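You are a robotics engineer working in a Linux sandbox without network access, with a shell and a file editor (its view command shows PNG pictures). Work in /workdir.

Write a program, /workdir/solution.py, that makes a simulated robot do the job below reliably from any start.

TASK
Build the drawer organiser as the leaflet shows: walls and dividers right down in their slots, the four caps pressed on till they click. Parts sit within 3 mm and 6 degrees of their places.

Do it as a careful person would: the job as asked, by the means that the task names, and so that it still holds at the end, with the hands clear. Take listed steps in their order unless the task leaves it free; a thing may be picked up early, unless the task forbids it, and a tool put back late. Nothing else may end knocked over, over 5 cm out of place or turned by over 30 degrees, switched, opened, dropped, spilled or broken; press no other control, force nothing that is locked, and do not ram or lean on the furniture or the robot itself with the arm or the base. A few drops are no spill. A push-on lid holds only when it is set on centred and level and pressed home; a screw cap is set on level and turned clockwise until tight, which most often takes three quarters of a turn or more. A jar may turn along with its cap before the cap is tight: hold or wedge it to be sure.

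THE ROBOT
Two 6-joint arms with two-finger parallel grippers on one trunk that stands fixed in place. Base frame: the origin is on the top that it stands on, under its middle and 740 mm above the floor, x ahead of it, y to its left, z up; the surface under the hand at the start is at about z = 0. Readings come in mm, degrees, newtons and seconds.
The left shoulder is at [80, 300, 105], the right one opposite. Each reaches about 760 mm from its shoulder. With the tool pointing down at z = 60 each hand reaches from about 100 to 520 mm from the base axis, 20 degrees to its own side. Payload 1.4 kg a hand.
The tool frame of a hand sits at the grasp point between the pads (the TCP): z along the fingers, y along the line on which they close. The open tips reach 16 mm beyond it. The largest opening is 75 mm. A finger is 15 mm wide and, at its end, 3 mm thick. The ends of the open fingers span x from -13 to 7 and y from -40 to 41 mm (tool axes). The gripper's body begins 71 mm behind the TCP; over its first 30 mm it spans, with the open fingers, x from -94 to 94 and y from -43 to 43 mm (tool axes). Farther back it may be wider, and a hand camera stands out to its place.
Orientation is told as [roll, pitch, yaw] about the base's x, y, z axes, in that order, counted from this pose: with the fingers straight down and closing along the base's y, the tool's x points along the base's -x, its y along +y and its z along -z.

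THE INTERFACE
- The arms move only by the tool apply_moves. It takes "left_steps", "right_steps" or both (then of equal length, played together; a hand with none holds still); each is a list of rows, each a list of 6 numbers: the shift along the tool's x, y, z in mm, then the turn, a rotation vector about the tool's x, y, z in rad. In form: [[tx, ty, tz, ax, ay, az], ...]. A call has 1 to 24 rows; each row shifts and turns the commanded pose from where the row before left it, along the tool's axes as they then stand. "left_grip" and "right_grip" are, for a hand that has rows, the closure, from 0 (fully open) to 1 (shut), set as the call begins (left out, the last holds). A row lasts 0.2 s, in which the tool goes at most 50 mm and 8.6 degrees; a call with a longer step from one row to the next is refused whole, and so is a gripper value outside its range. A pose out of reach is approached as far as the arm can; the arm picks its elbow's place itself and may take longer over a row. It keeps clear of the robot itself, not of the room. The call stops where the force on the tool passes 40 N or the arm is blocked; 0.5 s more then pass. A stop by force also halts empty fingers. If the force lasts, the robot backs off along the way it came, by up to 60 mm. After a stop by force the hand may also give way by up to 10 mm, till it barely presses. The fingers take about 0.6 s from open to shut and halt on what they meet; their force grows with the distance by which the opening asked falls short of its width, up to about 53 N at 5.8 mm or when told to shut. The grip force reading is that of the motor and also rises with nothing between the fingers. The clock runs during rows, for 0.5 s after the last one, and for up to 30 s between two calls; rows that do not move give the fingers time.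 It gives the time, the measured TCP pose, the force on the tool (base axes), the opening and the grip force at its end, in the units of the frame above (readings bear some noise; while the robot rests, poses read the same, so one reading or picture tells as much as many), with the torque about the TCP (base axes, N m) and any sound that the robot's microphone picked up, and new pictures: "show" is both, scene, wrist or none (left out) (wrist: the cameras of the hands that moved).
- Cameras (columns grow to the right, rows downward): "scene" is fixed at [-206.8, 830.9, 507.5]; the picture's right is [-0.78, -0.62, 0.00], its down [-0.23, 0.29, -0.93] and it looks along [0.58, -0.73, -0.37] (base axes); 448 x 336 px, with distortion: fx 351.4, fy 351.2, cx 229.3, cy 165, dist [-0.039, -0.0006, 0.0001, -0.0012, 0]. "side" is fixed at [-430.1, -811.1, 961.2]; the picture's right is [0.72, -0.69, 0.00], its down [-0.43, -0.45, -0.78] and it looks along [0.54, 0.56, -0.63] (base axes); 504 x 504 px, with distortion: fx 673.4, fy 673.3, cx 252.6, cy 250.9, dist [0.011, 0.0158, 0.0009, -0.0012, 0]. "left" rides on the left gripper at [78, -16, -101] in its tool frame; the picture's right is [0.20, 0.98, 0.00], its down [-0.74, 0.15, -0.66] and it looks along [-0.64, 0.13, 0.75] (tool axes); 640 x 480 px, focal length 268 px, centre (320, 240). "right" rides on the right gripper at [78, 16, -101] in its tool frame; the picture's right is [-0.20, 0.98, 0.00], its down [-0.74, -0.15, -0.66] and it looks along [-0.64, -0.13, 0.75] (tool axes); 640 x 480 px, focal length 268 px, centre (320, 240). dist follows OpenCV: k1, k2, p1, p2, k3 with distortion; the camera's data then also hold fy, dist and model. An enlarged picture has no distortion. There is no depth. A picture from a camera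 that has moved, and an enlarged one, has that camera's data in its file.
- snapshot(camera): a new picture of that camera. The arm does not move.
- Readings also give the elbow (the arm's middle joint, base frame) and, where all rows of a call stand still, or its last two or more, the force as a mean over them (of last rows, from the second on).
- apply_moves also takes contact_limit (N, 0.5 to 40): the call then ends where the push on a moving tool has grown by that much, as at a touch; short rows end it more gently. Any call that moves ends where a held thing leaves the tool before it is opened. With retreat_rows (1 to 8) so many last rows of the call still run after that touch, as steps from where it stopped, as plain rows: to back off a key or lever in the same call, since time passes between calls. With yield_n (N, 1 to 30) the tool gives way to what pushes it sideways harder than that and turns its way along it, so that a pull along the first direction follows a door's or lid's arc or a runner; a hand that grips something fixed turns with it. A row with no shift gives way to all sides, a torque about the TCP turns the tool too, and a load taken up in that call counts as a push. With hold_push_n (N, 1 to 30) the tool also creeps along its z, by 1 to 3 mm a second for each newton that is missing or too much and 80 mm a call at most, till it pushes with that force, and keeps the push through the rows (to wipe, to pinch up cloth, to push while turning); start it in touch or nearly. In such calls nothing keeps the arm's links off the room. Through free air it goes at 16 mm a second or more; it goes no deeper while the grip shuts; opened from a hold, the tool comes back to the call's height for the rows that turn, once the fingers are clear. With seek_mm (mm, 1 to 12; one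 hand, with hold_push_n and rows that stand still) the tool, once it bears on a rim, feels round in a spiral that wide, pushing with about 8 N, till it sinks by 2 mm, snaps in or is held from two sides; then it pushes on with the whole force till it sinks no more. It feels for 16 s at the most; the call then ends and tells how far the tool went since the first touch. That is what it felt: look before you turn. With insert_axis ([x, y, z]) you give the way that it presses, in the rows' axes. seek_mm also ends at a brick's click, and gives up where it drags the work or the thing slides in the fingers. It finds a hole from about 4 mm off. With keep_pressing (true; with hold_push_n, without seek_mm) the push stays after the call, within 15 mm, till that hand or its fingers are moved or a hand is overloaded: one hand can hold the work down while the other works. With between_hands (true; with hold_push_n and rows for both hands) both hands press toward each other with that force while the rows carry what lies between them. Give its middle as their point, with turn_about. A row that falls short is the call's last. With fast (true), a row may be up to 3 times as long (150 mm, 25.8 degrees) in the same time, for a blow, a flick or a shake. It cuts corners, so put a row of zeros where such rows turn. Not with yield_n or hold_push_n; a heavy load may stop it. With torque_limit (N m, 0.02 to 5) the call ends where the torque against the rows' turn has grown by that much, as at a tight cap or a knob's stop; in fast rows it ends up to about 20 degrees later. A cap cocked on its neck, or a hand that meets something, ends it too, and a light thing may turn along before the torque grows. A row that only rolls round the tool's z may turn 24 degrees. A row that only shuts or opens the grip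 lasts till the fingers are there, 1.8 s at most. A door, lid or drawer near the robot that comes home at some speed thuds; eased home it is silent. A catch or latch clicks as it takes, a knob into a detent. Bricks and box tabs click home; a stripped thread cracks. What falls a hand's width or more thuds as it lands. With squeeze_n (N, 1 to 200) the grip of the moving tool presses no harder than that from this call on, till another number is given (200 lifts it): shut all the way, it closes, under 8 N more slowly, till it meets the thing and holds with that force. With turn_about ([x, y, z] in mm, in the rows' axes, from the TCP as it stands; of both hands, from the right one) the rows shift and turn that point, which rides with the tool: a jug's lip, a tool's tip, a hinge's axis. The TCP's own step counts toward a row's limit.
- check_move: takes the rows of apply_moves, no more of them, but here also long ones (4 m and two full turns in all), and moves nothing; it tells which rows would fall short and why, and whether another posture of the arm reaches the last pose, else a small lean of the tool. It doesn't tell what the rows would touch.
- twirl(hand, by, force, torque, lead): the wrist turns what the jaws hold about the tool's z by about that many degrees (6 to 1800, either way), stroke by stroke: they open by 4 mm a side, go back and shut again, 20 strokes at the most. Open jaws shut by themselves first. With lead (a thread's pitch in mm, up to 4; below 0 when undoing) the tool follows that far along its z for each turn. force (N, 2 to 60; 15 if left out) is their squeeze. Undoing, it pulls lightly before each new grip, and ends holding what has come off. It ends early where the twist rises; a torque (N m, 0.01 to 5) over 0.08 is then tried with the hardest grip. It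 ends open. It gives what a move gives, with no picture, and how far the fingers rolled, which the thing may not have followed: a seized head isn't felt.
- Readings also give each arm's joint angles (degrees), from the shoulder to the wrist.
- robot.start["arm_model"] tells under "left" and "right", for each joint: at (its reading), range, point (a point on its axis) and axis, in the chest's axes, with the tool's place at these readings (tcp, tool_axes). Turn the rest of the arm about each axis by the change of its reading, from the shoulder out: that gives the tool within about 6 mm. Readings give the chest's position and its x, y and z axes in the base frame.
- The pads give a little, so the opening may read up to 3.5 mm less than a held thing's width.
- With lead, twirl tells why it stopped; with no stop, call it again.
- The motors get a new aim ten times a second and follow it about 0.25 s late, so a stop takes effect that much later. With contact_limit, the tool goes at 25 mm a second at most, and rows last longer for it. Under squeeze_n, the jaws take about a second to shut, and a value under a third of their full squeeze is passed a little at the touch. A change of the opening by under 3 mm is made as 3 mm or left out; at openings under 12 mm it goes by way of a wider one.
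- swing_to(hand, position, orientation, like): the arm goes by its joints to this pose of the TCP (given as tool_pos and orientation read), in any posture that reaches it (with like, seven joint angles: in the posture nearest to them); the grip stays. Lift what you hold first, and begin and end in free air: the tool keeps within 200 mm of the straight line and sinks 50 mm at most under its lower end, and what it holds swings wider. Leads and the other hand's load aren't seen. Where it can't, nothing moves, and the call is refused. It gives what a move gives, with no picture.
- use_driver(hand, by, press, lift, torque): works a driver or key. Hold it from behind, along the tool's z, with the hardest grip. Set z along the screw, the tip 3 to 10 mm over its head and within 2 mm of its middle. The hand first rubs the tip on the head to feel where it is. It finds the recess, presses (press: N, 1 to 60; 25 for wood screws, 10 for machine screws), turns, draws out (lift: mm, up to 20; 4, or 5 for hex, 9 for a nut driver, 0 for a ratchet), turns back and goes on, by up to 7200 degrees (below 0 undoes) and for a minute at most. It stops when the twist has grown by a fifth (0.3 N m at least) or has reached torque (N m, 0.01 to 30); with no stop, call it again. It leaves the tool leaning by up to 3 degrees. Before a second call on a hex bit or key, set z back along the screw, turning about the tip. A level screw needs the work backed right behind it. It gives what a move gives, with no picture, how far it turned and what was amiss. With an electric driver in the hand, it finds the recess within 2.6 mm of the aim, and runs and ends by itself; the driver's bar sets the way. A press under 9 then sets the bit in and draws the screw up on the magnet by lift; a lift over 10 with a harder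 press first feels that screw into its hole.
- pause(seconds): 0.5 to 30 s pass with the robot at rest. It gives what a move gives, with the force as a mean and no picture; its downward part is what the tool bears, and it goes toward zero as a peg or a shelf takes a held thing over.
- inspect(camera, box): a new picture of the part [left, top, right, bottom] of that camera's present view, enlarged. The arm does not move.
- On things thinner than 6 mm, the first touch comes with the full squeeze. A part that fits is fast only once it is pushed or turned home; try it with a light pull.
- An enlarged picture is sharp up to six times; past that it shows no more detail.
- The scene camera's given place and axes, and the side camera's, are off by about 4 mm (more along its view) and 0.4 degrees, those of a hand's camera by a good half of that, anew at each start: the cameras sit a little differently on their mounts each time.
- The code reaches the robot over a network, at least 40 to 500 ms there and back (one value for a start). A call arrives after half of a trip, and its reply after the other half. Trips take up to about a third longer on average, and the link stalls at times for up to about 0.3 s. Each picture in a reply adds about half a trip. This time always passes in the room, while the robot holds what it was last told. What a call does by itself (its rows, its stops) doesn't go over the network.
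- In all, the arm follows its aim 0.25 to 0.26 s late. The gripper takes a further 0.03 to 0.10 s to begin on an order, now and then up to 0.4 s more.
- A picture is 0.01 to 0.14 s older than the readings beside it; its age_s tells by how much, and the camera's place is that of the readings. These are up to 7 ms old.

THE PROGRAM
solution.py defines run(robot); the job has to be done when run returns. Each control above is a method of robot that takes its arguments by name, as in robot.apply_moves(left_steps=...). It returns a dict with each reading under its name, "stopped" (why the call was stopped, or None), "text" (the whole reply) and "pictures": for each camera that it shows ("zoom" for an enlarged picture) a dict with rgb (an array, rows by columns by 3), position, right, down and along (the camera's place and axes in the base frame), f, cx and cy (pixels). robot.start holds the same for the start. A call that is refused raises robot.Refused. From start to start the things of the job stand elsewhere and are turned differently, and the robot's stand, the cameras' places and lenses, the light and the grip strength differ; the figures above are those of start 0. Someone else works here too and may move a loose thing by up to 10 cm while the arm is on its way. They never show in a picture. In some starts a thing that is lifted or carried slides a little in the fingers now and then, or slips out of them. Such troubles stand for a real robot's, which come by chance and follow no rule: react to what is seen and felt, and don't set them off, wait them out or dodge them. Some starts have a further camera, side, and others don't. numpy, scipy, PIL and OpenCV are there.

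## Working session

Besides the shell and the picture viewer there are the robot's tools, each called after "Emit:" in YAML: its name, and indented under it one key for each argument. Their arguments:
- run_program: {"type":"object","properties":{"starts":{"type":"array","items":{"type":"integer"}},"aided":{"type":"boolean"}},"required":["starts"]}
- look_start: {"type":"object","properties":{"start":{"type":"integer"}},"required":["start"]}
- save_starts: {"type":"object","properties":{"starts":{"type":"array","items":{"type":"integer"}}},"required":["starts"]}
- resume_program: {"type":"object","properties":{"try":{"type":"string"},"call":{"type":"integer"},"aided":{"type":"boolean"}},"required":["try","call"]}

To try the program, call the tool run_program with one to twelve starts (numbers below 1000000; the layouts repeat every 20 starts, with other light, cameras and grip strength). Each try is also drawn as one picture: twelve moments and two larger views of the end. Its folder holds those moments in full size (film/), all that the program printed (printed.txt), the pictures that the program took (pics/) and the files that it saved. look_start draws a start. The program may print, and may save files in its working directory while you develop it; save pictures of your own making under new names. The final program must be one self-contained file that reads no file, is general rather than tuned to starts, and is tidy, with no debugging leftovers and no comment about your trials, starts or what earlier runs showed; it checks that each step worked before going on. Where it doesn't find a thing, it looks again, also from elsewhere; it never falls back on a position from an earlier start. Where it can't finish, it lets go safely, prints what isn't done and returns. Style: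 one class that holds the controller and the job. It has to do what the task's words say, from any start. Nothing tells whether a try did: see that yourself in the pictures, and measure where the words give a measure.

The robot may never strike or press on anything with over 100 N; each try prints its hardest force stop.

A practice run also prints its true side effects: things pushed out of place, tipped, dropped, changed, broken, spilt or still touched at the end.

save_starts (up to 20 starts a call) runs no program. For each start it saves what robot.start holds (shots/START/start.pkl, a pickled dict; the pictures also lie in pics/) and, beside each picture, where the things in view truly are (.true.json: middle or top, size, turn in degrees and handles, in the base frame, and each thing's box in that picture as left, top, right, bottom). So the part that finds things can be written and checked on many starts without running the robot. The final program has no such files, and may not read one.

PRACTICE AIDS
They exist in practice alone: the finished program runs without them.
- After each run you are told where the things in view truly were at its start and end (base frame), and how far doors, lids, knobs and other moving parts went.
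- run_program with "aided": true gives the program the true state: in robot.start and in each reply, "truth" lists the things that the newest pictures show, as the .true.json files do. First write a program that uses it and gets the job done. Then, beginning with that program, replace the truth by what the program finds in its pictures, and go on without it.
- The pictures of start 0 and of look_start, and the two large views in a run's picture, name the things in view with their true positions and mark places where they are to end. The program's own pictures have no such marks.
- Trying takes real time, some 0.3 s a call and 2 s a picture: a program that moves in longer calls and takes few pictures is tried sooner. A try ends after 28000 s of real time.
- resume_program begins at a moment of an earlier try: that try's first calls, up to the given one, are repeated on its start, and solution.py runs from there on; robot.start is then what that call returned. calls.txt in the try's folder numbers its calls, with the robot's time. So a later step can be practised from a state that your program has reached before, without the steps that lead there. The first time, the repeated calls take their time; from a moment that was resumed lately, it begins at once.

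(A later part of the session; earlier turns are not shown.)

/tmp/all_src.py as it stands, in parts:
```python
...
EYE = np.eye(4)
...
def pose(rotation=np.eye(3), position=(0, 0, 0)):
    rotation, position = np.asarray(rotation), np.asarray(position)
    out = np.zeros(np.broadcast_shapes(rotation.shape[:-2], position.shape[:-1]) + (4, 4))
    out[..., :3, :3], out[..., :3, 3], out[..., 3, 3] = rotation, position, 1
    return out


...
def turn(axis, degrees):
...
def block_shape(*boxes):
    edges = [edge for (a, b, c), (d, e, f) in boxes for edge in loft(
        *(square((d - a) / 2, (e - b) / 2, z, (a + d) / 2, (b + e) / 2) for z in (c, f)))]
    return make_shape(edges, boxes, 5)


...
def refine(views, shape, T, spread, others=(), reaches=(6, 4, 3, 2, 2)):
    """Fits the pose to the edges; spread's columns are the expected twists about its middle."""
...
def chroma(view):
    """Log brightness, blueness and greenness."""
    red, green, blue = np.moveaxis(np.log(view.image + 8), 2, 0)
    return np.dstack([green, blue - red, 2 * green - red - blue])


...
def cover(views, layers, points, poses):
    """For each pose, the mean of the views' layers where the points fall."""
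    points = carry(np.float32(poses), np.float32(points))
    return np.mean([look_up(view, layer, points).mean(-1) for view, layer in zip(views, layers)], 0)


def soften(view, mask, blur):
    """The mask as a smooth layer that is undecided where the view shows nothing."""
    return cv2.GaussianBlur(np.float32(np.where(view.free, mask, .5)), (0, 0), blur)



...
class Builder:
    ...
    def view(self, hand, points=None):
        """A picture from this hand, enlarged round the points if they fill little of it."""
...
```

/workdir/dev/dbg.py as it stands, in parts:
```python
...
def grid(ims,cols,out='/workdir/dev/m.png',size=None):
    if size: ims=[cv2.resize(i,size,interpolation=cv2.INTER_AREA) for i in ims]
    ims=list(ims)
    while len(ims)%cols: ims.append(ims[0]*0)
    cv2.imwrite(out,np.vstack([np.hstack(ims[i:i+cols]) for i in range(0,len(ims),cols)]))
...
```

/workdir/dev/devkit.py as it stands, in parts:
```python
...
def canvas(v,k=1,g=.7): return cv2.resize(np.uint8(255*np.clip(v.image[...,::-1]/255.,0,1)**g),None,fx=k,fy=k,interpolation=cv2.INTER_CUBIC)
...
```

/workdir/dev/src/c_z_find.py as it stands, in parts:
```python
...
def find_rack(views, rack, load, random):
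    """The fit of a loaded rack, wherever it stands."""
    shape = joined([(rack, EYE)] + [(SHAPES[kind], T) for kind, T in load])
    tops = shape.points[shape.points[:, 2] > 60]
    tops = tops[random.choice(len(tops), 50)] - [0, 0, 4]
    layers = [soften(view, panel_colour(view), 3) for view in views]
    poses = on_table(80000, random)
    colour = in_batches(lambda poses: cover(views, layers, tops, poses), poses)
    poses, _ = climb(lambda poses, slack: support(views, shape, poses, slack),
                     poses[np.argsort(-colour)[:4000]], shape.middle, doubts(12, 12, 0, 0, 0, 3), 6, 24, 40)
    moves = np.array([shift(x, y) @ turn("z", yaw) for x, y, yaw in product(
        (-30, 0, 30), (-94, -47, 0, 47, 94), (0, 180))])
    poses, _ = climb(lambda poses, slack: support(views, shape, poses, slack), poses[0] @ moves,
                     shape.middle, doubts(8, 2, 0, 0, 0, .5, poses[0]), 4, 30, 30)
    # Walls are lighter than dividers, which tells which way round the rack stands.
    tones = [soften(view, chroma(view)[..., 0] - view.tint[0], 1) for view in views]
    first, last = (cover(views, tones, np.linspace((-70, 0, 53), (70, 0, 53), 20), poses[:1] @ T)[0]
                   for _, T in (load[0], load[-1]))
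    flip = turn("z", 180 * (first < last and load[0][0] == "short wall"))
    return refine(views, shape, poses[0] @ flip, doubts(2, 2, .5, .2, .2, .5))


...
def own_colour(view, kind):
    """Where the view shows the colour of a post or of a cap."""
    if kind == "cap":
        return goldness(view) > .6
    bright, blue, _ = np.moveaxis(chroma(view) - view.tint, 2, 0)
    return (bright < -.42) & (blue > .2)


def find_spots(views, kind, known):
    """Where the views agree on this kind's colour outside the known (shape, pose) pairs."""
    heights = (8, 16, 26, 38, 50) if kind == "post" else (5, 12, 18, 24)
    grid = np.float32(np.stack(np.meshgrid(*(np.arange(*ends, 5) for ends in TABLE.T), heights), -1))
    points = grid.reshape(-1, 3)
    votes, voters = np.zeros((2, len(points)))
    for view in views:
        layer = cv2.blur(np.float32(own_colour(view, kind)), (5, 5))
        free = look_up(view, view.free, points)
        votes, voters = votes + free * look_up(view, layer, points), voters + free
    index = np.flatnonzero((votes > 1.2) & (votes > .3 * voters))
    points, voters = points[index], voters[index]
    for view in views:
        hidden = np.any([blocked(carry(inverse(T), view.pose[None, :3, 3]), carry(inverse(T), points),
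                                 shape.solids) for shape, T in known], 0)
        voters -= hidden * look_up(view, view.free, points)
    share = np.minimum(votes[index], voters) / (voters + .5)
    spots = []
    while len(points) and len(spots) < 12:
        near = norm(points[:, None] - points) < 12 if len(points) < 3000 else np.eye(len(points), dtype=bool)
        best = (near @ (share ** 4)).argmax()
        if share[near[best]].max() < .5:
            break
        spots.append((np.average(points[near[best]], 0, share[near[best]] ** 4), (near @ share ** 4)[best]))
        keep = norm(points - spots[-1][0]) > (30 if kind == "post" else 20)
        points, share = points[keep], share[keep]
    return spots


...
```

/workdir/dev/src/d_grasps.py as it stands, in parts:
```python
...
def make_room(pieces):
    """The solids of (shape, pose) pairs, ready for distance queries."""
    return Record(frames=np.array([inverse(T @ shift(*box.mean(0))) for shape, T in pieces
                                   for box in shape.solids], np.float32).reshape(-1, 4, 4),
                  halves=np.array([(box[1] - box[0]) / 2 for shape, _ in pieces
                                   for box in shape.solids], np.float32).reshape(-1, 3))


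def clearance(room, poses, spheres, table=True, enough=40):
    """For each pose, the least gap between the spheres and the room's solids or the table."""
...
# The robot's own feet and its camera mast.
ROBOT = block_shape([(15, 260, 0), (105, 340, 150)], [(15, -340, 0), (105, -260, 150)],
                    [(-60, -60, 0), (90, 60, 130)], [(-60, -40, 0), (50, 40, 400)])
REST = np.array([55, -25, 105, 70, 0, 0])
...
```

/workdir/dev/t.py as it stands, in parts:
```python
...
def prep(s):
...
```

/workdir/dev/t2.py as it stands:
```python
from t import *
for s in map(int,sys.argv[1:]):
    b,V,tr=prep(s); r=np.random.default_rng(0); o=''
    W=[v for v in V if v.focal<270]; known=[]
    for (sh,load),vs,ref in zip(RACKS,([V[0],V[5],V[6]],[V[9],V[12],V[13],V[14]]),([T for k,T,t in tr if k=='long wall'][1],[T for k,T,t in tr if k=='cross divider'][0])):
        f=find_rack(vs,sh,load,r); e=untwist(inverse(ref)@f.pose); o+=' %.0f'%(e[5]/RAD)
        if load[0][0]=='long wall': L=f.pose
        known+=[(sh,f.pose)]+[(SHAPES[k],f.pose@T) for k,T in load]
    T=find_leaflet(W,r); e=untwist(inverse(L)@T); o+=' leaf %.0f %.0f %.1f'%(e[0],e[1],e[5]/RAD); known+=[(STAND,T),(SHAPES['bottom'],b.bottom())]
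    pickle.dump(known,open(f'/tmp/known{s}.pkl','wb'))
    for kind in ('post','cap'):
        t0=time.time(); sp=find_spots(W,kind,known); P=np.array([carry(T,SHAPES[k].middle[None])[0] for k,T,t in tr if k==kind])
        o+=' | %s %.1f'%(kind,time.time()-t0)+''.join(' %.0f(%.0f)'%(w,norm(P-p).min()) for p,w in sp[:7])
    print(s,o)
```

View /workdir/dev/m.png

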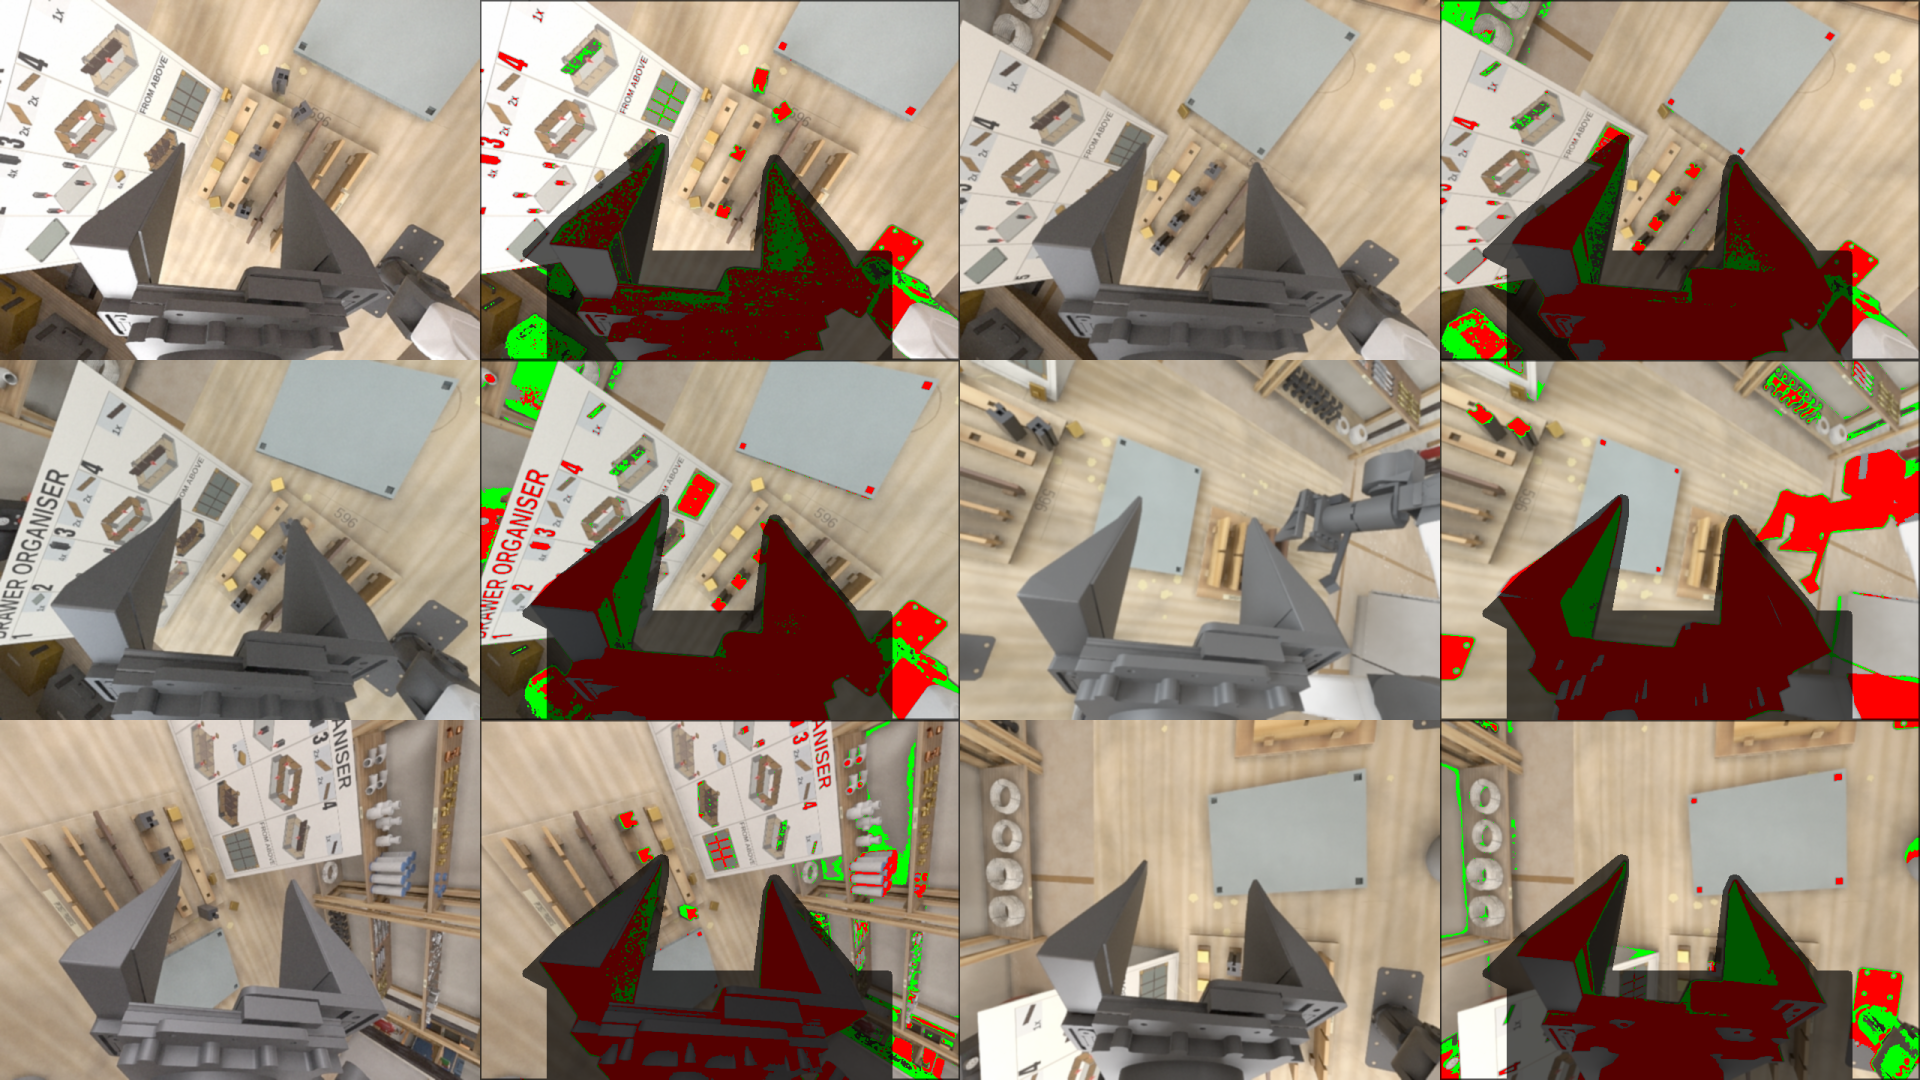

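```bash
cd /workdir/dev; python3 - <<'EOF'
p='src/c_z_find.py'; s=open(p).read()
s=s.replace("    return (bright < -.42) & (blue > .2)","    return (bright < -.4) & (blue - .4 * bright > .36) & (blue > -.12)")
i=s.index("    # Walls are lighter than dividers"); j=s.index("    return refine(views, shape, poses[0] @ flip")
s=s[:i]+'''    # Walls are yellower than dividers, which tells which way round the second rack stands.
    tones = [soften(view, .5 + (chroma(view) - view.tint)[..., 2], 1) for view in views]
    first, last = (cover(views, tones, np.linspace((-70, 0, 50), (70, 0, 50), 20), poses[:1] @ T)[0]
                   for _, T in (load[0], load[-1]))
    flip = turn("z", 180 * (first < last and load[0][0] == "short wall"))
'''+s[j:]
s=s.replace('''    points, voters = points[index], voters[index]
''','''    index = index[clearance(make_room([*known, (ROBOT, EYE)]), pose(position=points[index]),
                            np.zeros((1, 4)), False) > 0]
    points, voters = points[index], voters[index]
''')
open(p,'w').write(s)
p='src/d_grasps.py'; s=open(p).read()
s=s.replace('''ROBOT = block_shape([(15, 260, 0), (105, 340, 150)], [(15, -340, 0), (105, -260, 150)],
                    [(-60, -60, 0), (90, 60, 130)], [(-60, -40, 0), (50, 40, 400)])''','''ROBOT = block_shape(*([(15, y - 40, 0), (105, y + 40, 150)] for y in (-300, 300)),
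                    *([(15, y - 105, 0), (105, y + 105, 10)] for y in (-300, 300)),
                    [(-60, -60, 0), (90, 60, 130)], [(-60, -40, 0), (50, 40, 400)])''')
open(p,'w').write(s)
EOF
cat > t3.py <<'EOF'
from t import *
ims=[]
for s,i in ((20,1),(27,1),(33,1),(25,6),(35,8),(24,1),(22,3),(37,1)):
    b,V,tr=prep(s); v=V[i]; c=chroma(v)-v.tint
    im=canvas(v); m=own_colour(v,'post'); im2=im.copy(); im2[m]=(0,0,255); im2[v.free==0]//=3
    ims+=[im2]
grid(ims,4,size=(480,360))
EOF
export OMP_NUM_THREADS=1 OPENBLAS_NUM_THREADS=1; python3 t3.py; (python3 t2.py $(seq 20 29) > /tmp/a.txt 2>&1 & python3 t2.py $(seq 30 39) > /tmp/b.txt 2>&1; wait); cat /tmp/a.txt /tmp/b.txt | cut -d'|' -f1,2
```

```text
20  0 -0 leaf -107 244 -0.5 | post 0.4 15(17) 13(18) 13(18) 10(20) 9(9) 3(444) 3(11) 
21  -0 -1 leaf -112 243 0.1 | post 0.6 22(17) 11(18) 10(10) 8(23) 7(509) 6(31) 5(293) 
22  -0 -0 leaf -109 243 -0.2 | post 0.7 20(20) 19(22) 14(28) 13(18) 11(16) 10(479) 9(288) 
23  0 -0 leaf -117 234 1.9 | post 0.5 20(17) 12(18) 11(9) 10(288) 9(9) 8(483) 5(297) 
24  0 -0 leaf -107 242 -0.3 | post 0.5 28(11) 19(13) 13(23) 9(22) 9(252) 8(353) 7(9) 
25  -0 -1 leaf -109 242 -0.4 | post 0.4 15(18) 15(18) 12(341) 10(570) 8(588) 6(40) 6(11) 
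26  0 -0 leaf -107 243 -0.3 | post 0.7 28(13) 19(9) 16(22) 11(31) 10(9) 10(308) 10(9) 
27  0 -0 leaf -122 244 -0.1 | post 0.3 9(575) 8(27) 8(5) 8(10) 8(10) 6(9) 3(146) 
28  -0 -0 leaf -121 245 -0.1 | post 0.6 22(18) 16(17) 14(18) 11(9) 11(446) 9(463) 8(272) 
29  0 -0 leaf -97 246 0.9 | post 0.4 27(8) 11(26) 9(467) 8(685) 7(9) 6(300) 6(482) 
30  0 1 leaf -120 247 -0.3 | post 0.7 18(18) 17(24) 13(10) 11(10) 10(280) 7(19) 7(418) 
31  0 0 leaf -138 248 -0.4 | post 0.6 23(21) 22(18) 15(27) 13(18) 12(30) 9(18) 9(162) 
32  0 0 leaf -121 249 -3.7 | post 0.4 9(16) 8(501) 7(20) 6(232) 4(4) 4(10) 2(9) 
33  0 0 leaf -112 234 4.9 | post 0.4 12(18) 12(264) 9(256) 8(9) 7(9) 6(10) 5(133) 
34  -0 79 leaf -108 243 -0.4 | post 0.7 24(17) 17(14) 14(10) 13(18) 12(384) 11(51) 11(403) 
35  0 0 leaf -130 247 -0.3 | post 0.6 16(18) 13(18) 12(508) 11(298) 9(521) 9(3) 9(302) 
36  0 -0 leaf -109 243 -0.2 | post 0.8 27(9) 16(17) 14(22) 13(159) 11(507) 10(287) 9(144) 
37  0 -0 leaf -110 243 -0.3 | post 0.7 26(5) 24(17) 14(18) 11(28) 10(16) 9(271) 8(91) 
38  -0 0 leaf -82 239 0.5 | post 0.8 28(10) 21(17) 18(25) 14(18) 13(19) 10(516) 9(533) 
39  -0 -0 leaf -116 243 -1.5 | post 1.2 27(9) 24(18) 20(12) 15(18) 15(25) 12(18) 10(555) 
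```

View /workdir/dev/m.png

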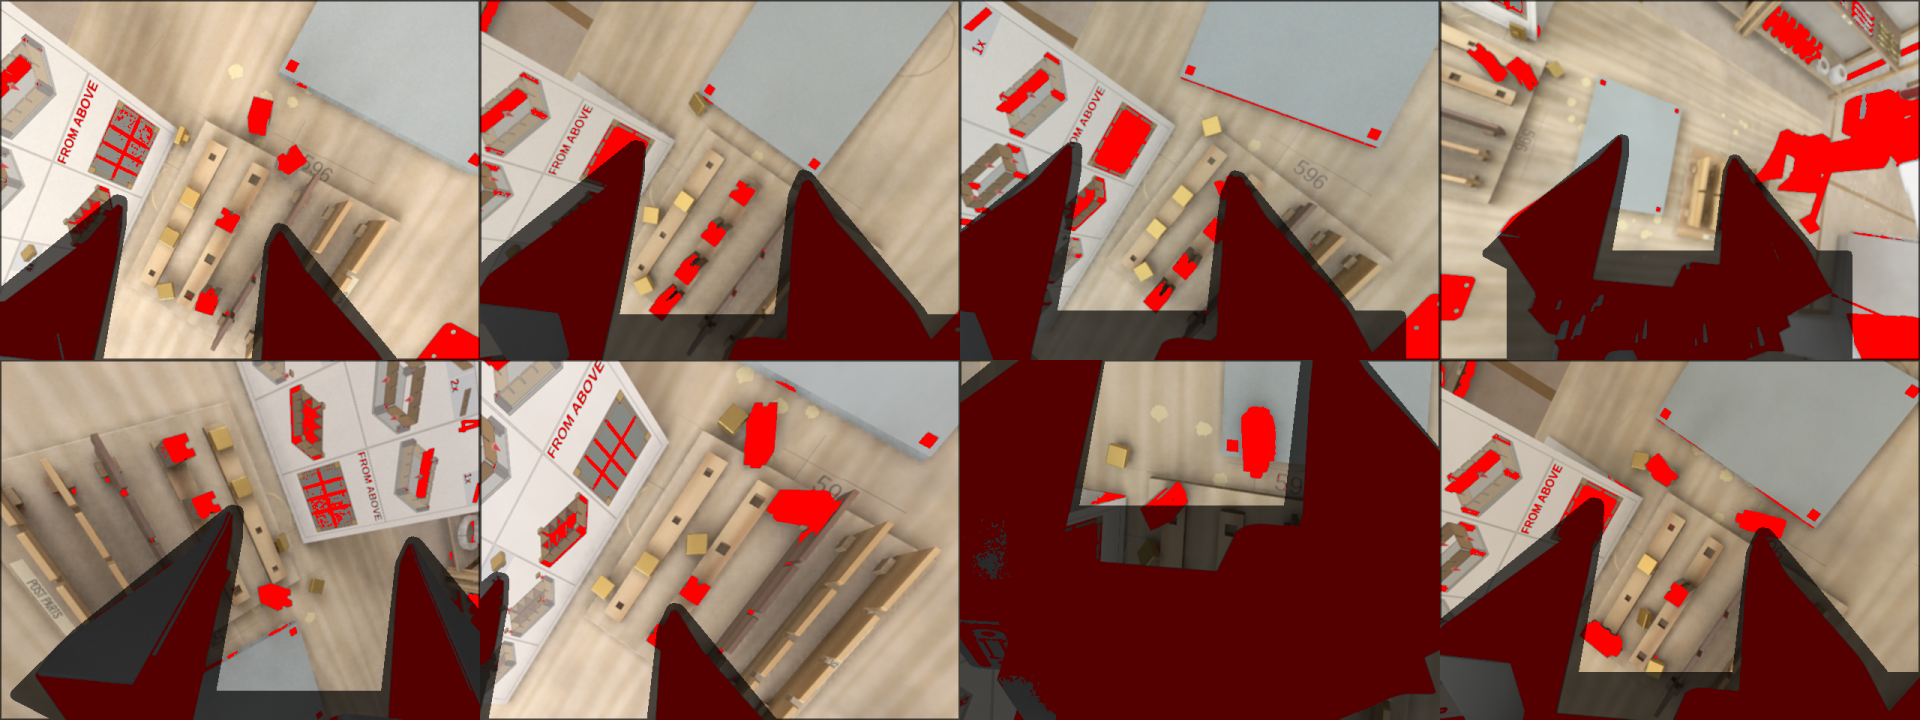

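```bash
cd /workdir; ls -la . dev dev/src; wc -l dev/src/* dev/*.py; cat dev/build.sh 2>/dev/null || cat build.sh
```

```text
.:
total 108
drwxr-xr-x  8 agent agent  4096 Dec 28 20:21 .
drwxr-xr-x 22 root  root   4096 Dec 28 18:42 ..
drwxr-xr-x  2 agent agent  4096 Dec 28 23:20 __pycache__
drwxr-xr-x  3 agent agent  4096 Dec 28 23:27 dev
drwxr-xr-x  2 agent agent  4096 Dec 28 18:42 pics
drwxr-xr-x 50 agent agent  4096 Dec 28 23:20 runs
drwxr-xr-x 22 agent agent  4096 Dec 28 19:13 shots
-rw-r--r--  1 agent agent 67767 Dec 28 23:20 solution.py
drwxr-xr-x  3 agent agent  4096 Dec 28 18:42 start0

dev:
total 9380
drwxr-xr-x 3 agent agent    4096 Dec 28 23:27 .
drwxr-xr-x 8 agent agent    4096 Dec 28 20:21 ..
-rw-r--r-- 1 agent agent    1491 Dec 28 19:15 base0.py
-rwxr-xr-x 1 agent agent     279 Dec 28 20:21 build.sh
-rw-r--r-- 1 agent agent  739585 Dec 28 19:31 cal1.pkl
-rw-r--r-- 1 agent agent    1237 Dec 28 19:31 cal1.py
-rw-r--r-- 1 agent agent    2467 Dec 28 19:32 cal2.py
-rw-r--r-- 1 agent agent 4406151 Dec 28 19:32 cal3.pkl
-rw-r--r-- 1 agent agent    1264 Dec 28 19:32 cal3.py
-rw-r--r-- 1 agent agent    3308 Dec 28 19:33 cal4.py
-rw-r--r-- 1 agent agent    1418 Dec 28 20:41 dbg.py
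-rw-r--r-- 1 agent agent    2049 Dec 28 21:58 devkit.py
-rw-r--r-- 1 agent agent   13370 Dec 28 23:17 ex1.py
-rw-r--r-- 1 agent agent     442 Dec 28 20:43 ex1run.py
-rw-r--r-- 1 agent agent    1424 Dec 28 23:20 ex2run.py
-rw-r--r-- 1 agent agent    3850 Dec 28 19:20 kin.py
-rw-r--r-- 1 agent agent 1497810 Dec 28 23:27 m.png
-rw-r--r-- 1 agent agent 2844011 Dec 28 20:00 m2.png
-rw-r--r-- 1 agent agent     837 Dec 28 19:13 mont.py
-rw-r--r-- 1 agent agent    2757 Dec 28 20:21 off.py
-rw-r--r-- 1 agent agent     920 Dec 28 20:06 plot.py
drwxr-xr-x 2 agent agent    4096 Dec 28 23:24 src
-rw-r--r-- 1 agent agent     489 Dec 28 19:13 summ.py
-rw-r--r-- 1 agent agent    1211 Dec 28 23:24 t.py
-rw-r--r-- 1 agent agent    1006 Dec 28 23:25 t2.py
-rw-r--r-- 1 agent agent     276 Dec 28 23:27 t3.py
-rw-r--r-- 1 agent agent    7145 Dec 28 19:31 vis.py

dev/src:
total 80
drwxr-xr-x 2 agent agent  4096 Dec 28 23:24 .
drwxr-xr-x 3 agent agent  4096 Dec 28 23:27 ..
-rw-r--r-- 1 agent agent  6258 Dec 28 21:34 a_geometry.py
-rw-r--r-- 1 agent agent  9820 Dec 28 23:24 b_shapes.py
-rw-r--r-- 1 agent agent 11373 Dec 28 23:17 c_vision.py
-rw-r--r-- 1 agent agent  7334 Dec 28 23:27 c_z_find.py
-rw-r--r-- 1 agent agent  4545 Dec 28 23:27 d_grasps.py
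-rw-r--r-- 1 agent agent  7432 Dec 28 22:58 e_state.py
-rw-r--r-- 1 agent agent  9083 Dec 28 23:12 f_motion.py
-rw-r--r-- 1 agent agent  3329 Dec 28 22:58 i_insert.py
   152 dev/src/a_geometry.py
   184 dev/src/b_shapes.py
   224 dev/src/c_vision.py
   145 dev/src/c_z_find.py
    82 dev/src/d_grasps.py
   148 dev/src/e_state.py
   176 dev/src/f_motion.py
    66 dev/src/i_insert.py
    30 dev/base0.py
    21 dev/cal1.py
    41 dev/cal2.py
    19 dev/cal3.py
    50 dev/cal4.py
    21 dev/dbg.py
    31 dev/devkit.py
   171 dev/ex1.py
     6 dev/ex1run.py
    16 dev/ex2run.py
    67 dev/kin.py
    16 dev/mont.py
    45 dev/off.py
    15 dev/plot.py
     7 dev/summ.py
    22 dev/t.py
    14 dev/t2.py
     7 dev/t3.py
   115 dev/vis.py
  1891 total
#!/bin/bash
# build.sh [extra files appended after devkit]; without arguments: the final program
cd /workdir/dev
if [ $# = 0 ]; then cat src/*.py > ../solution.py; else cat src/*.py devkit.py "$@" > ../solution.py; fi
python3 -m py_compile ../solution.py && wc -l ../solution.py
```

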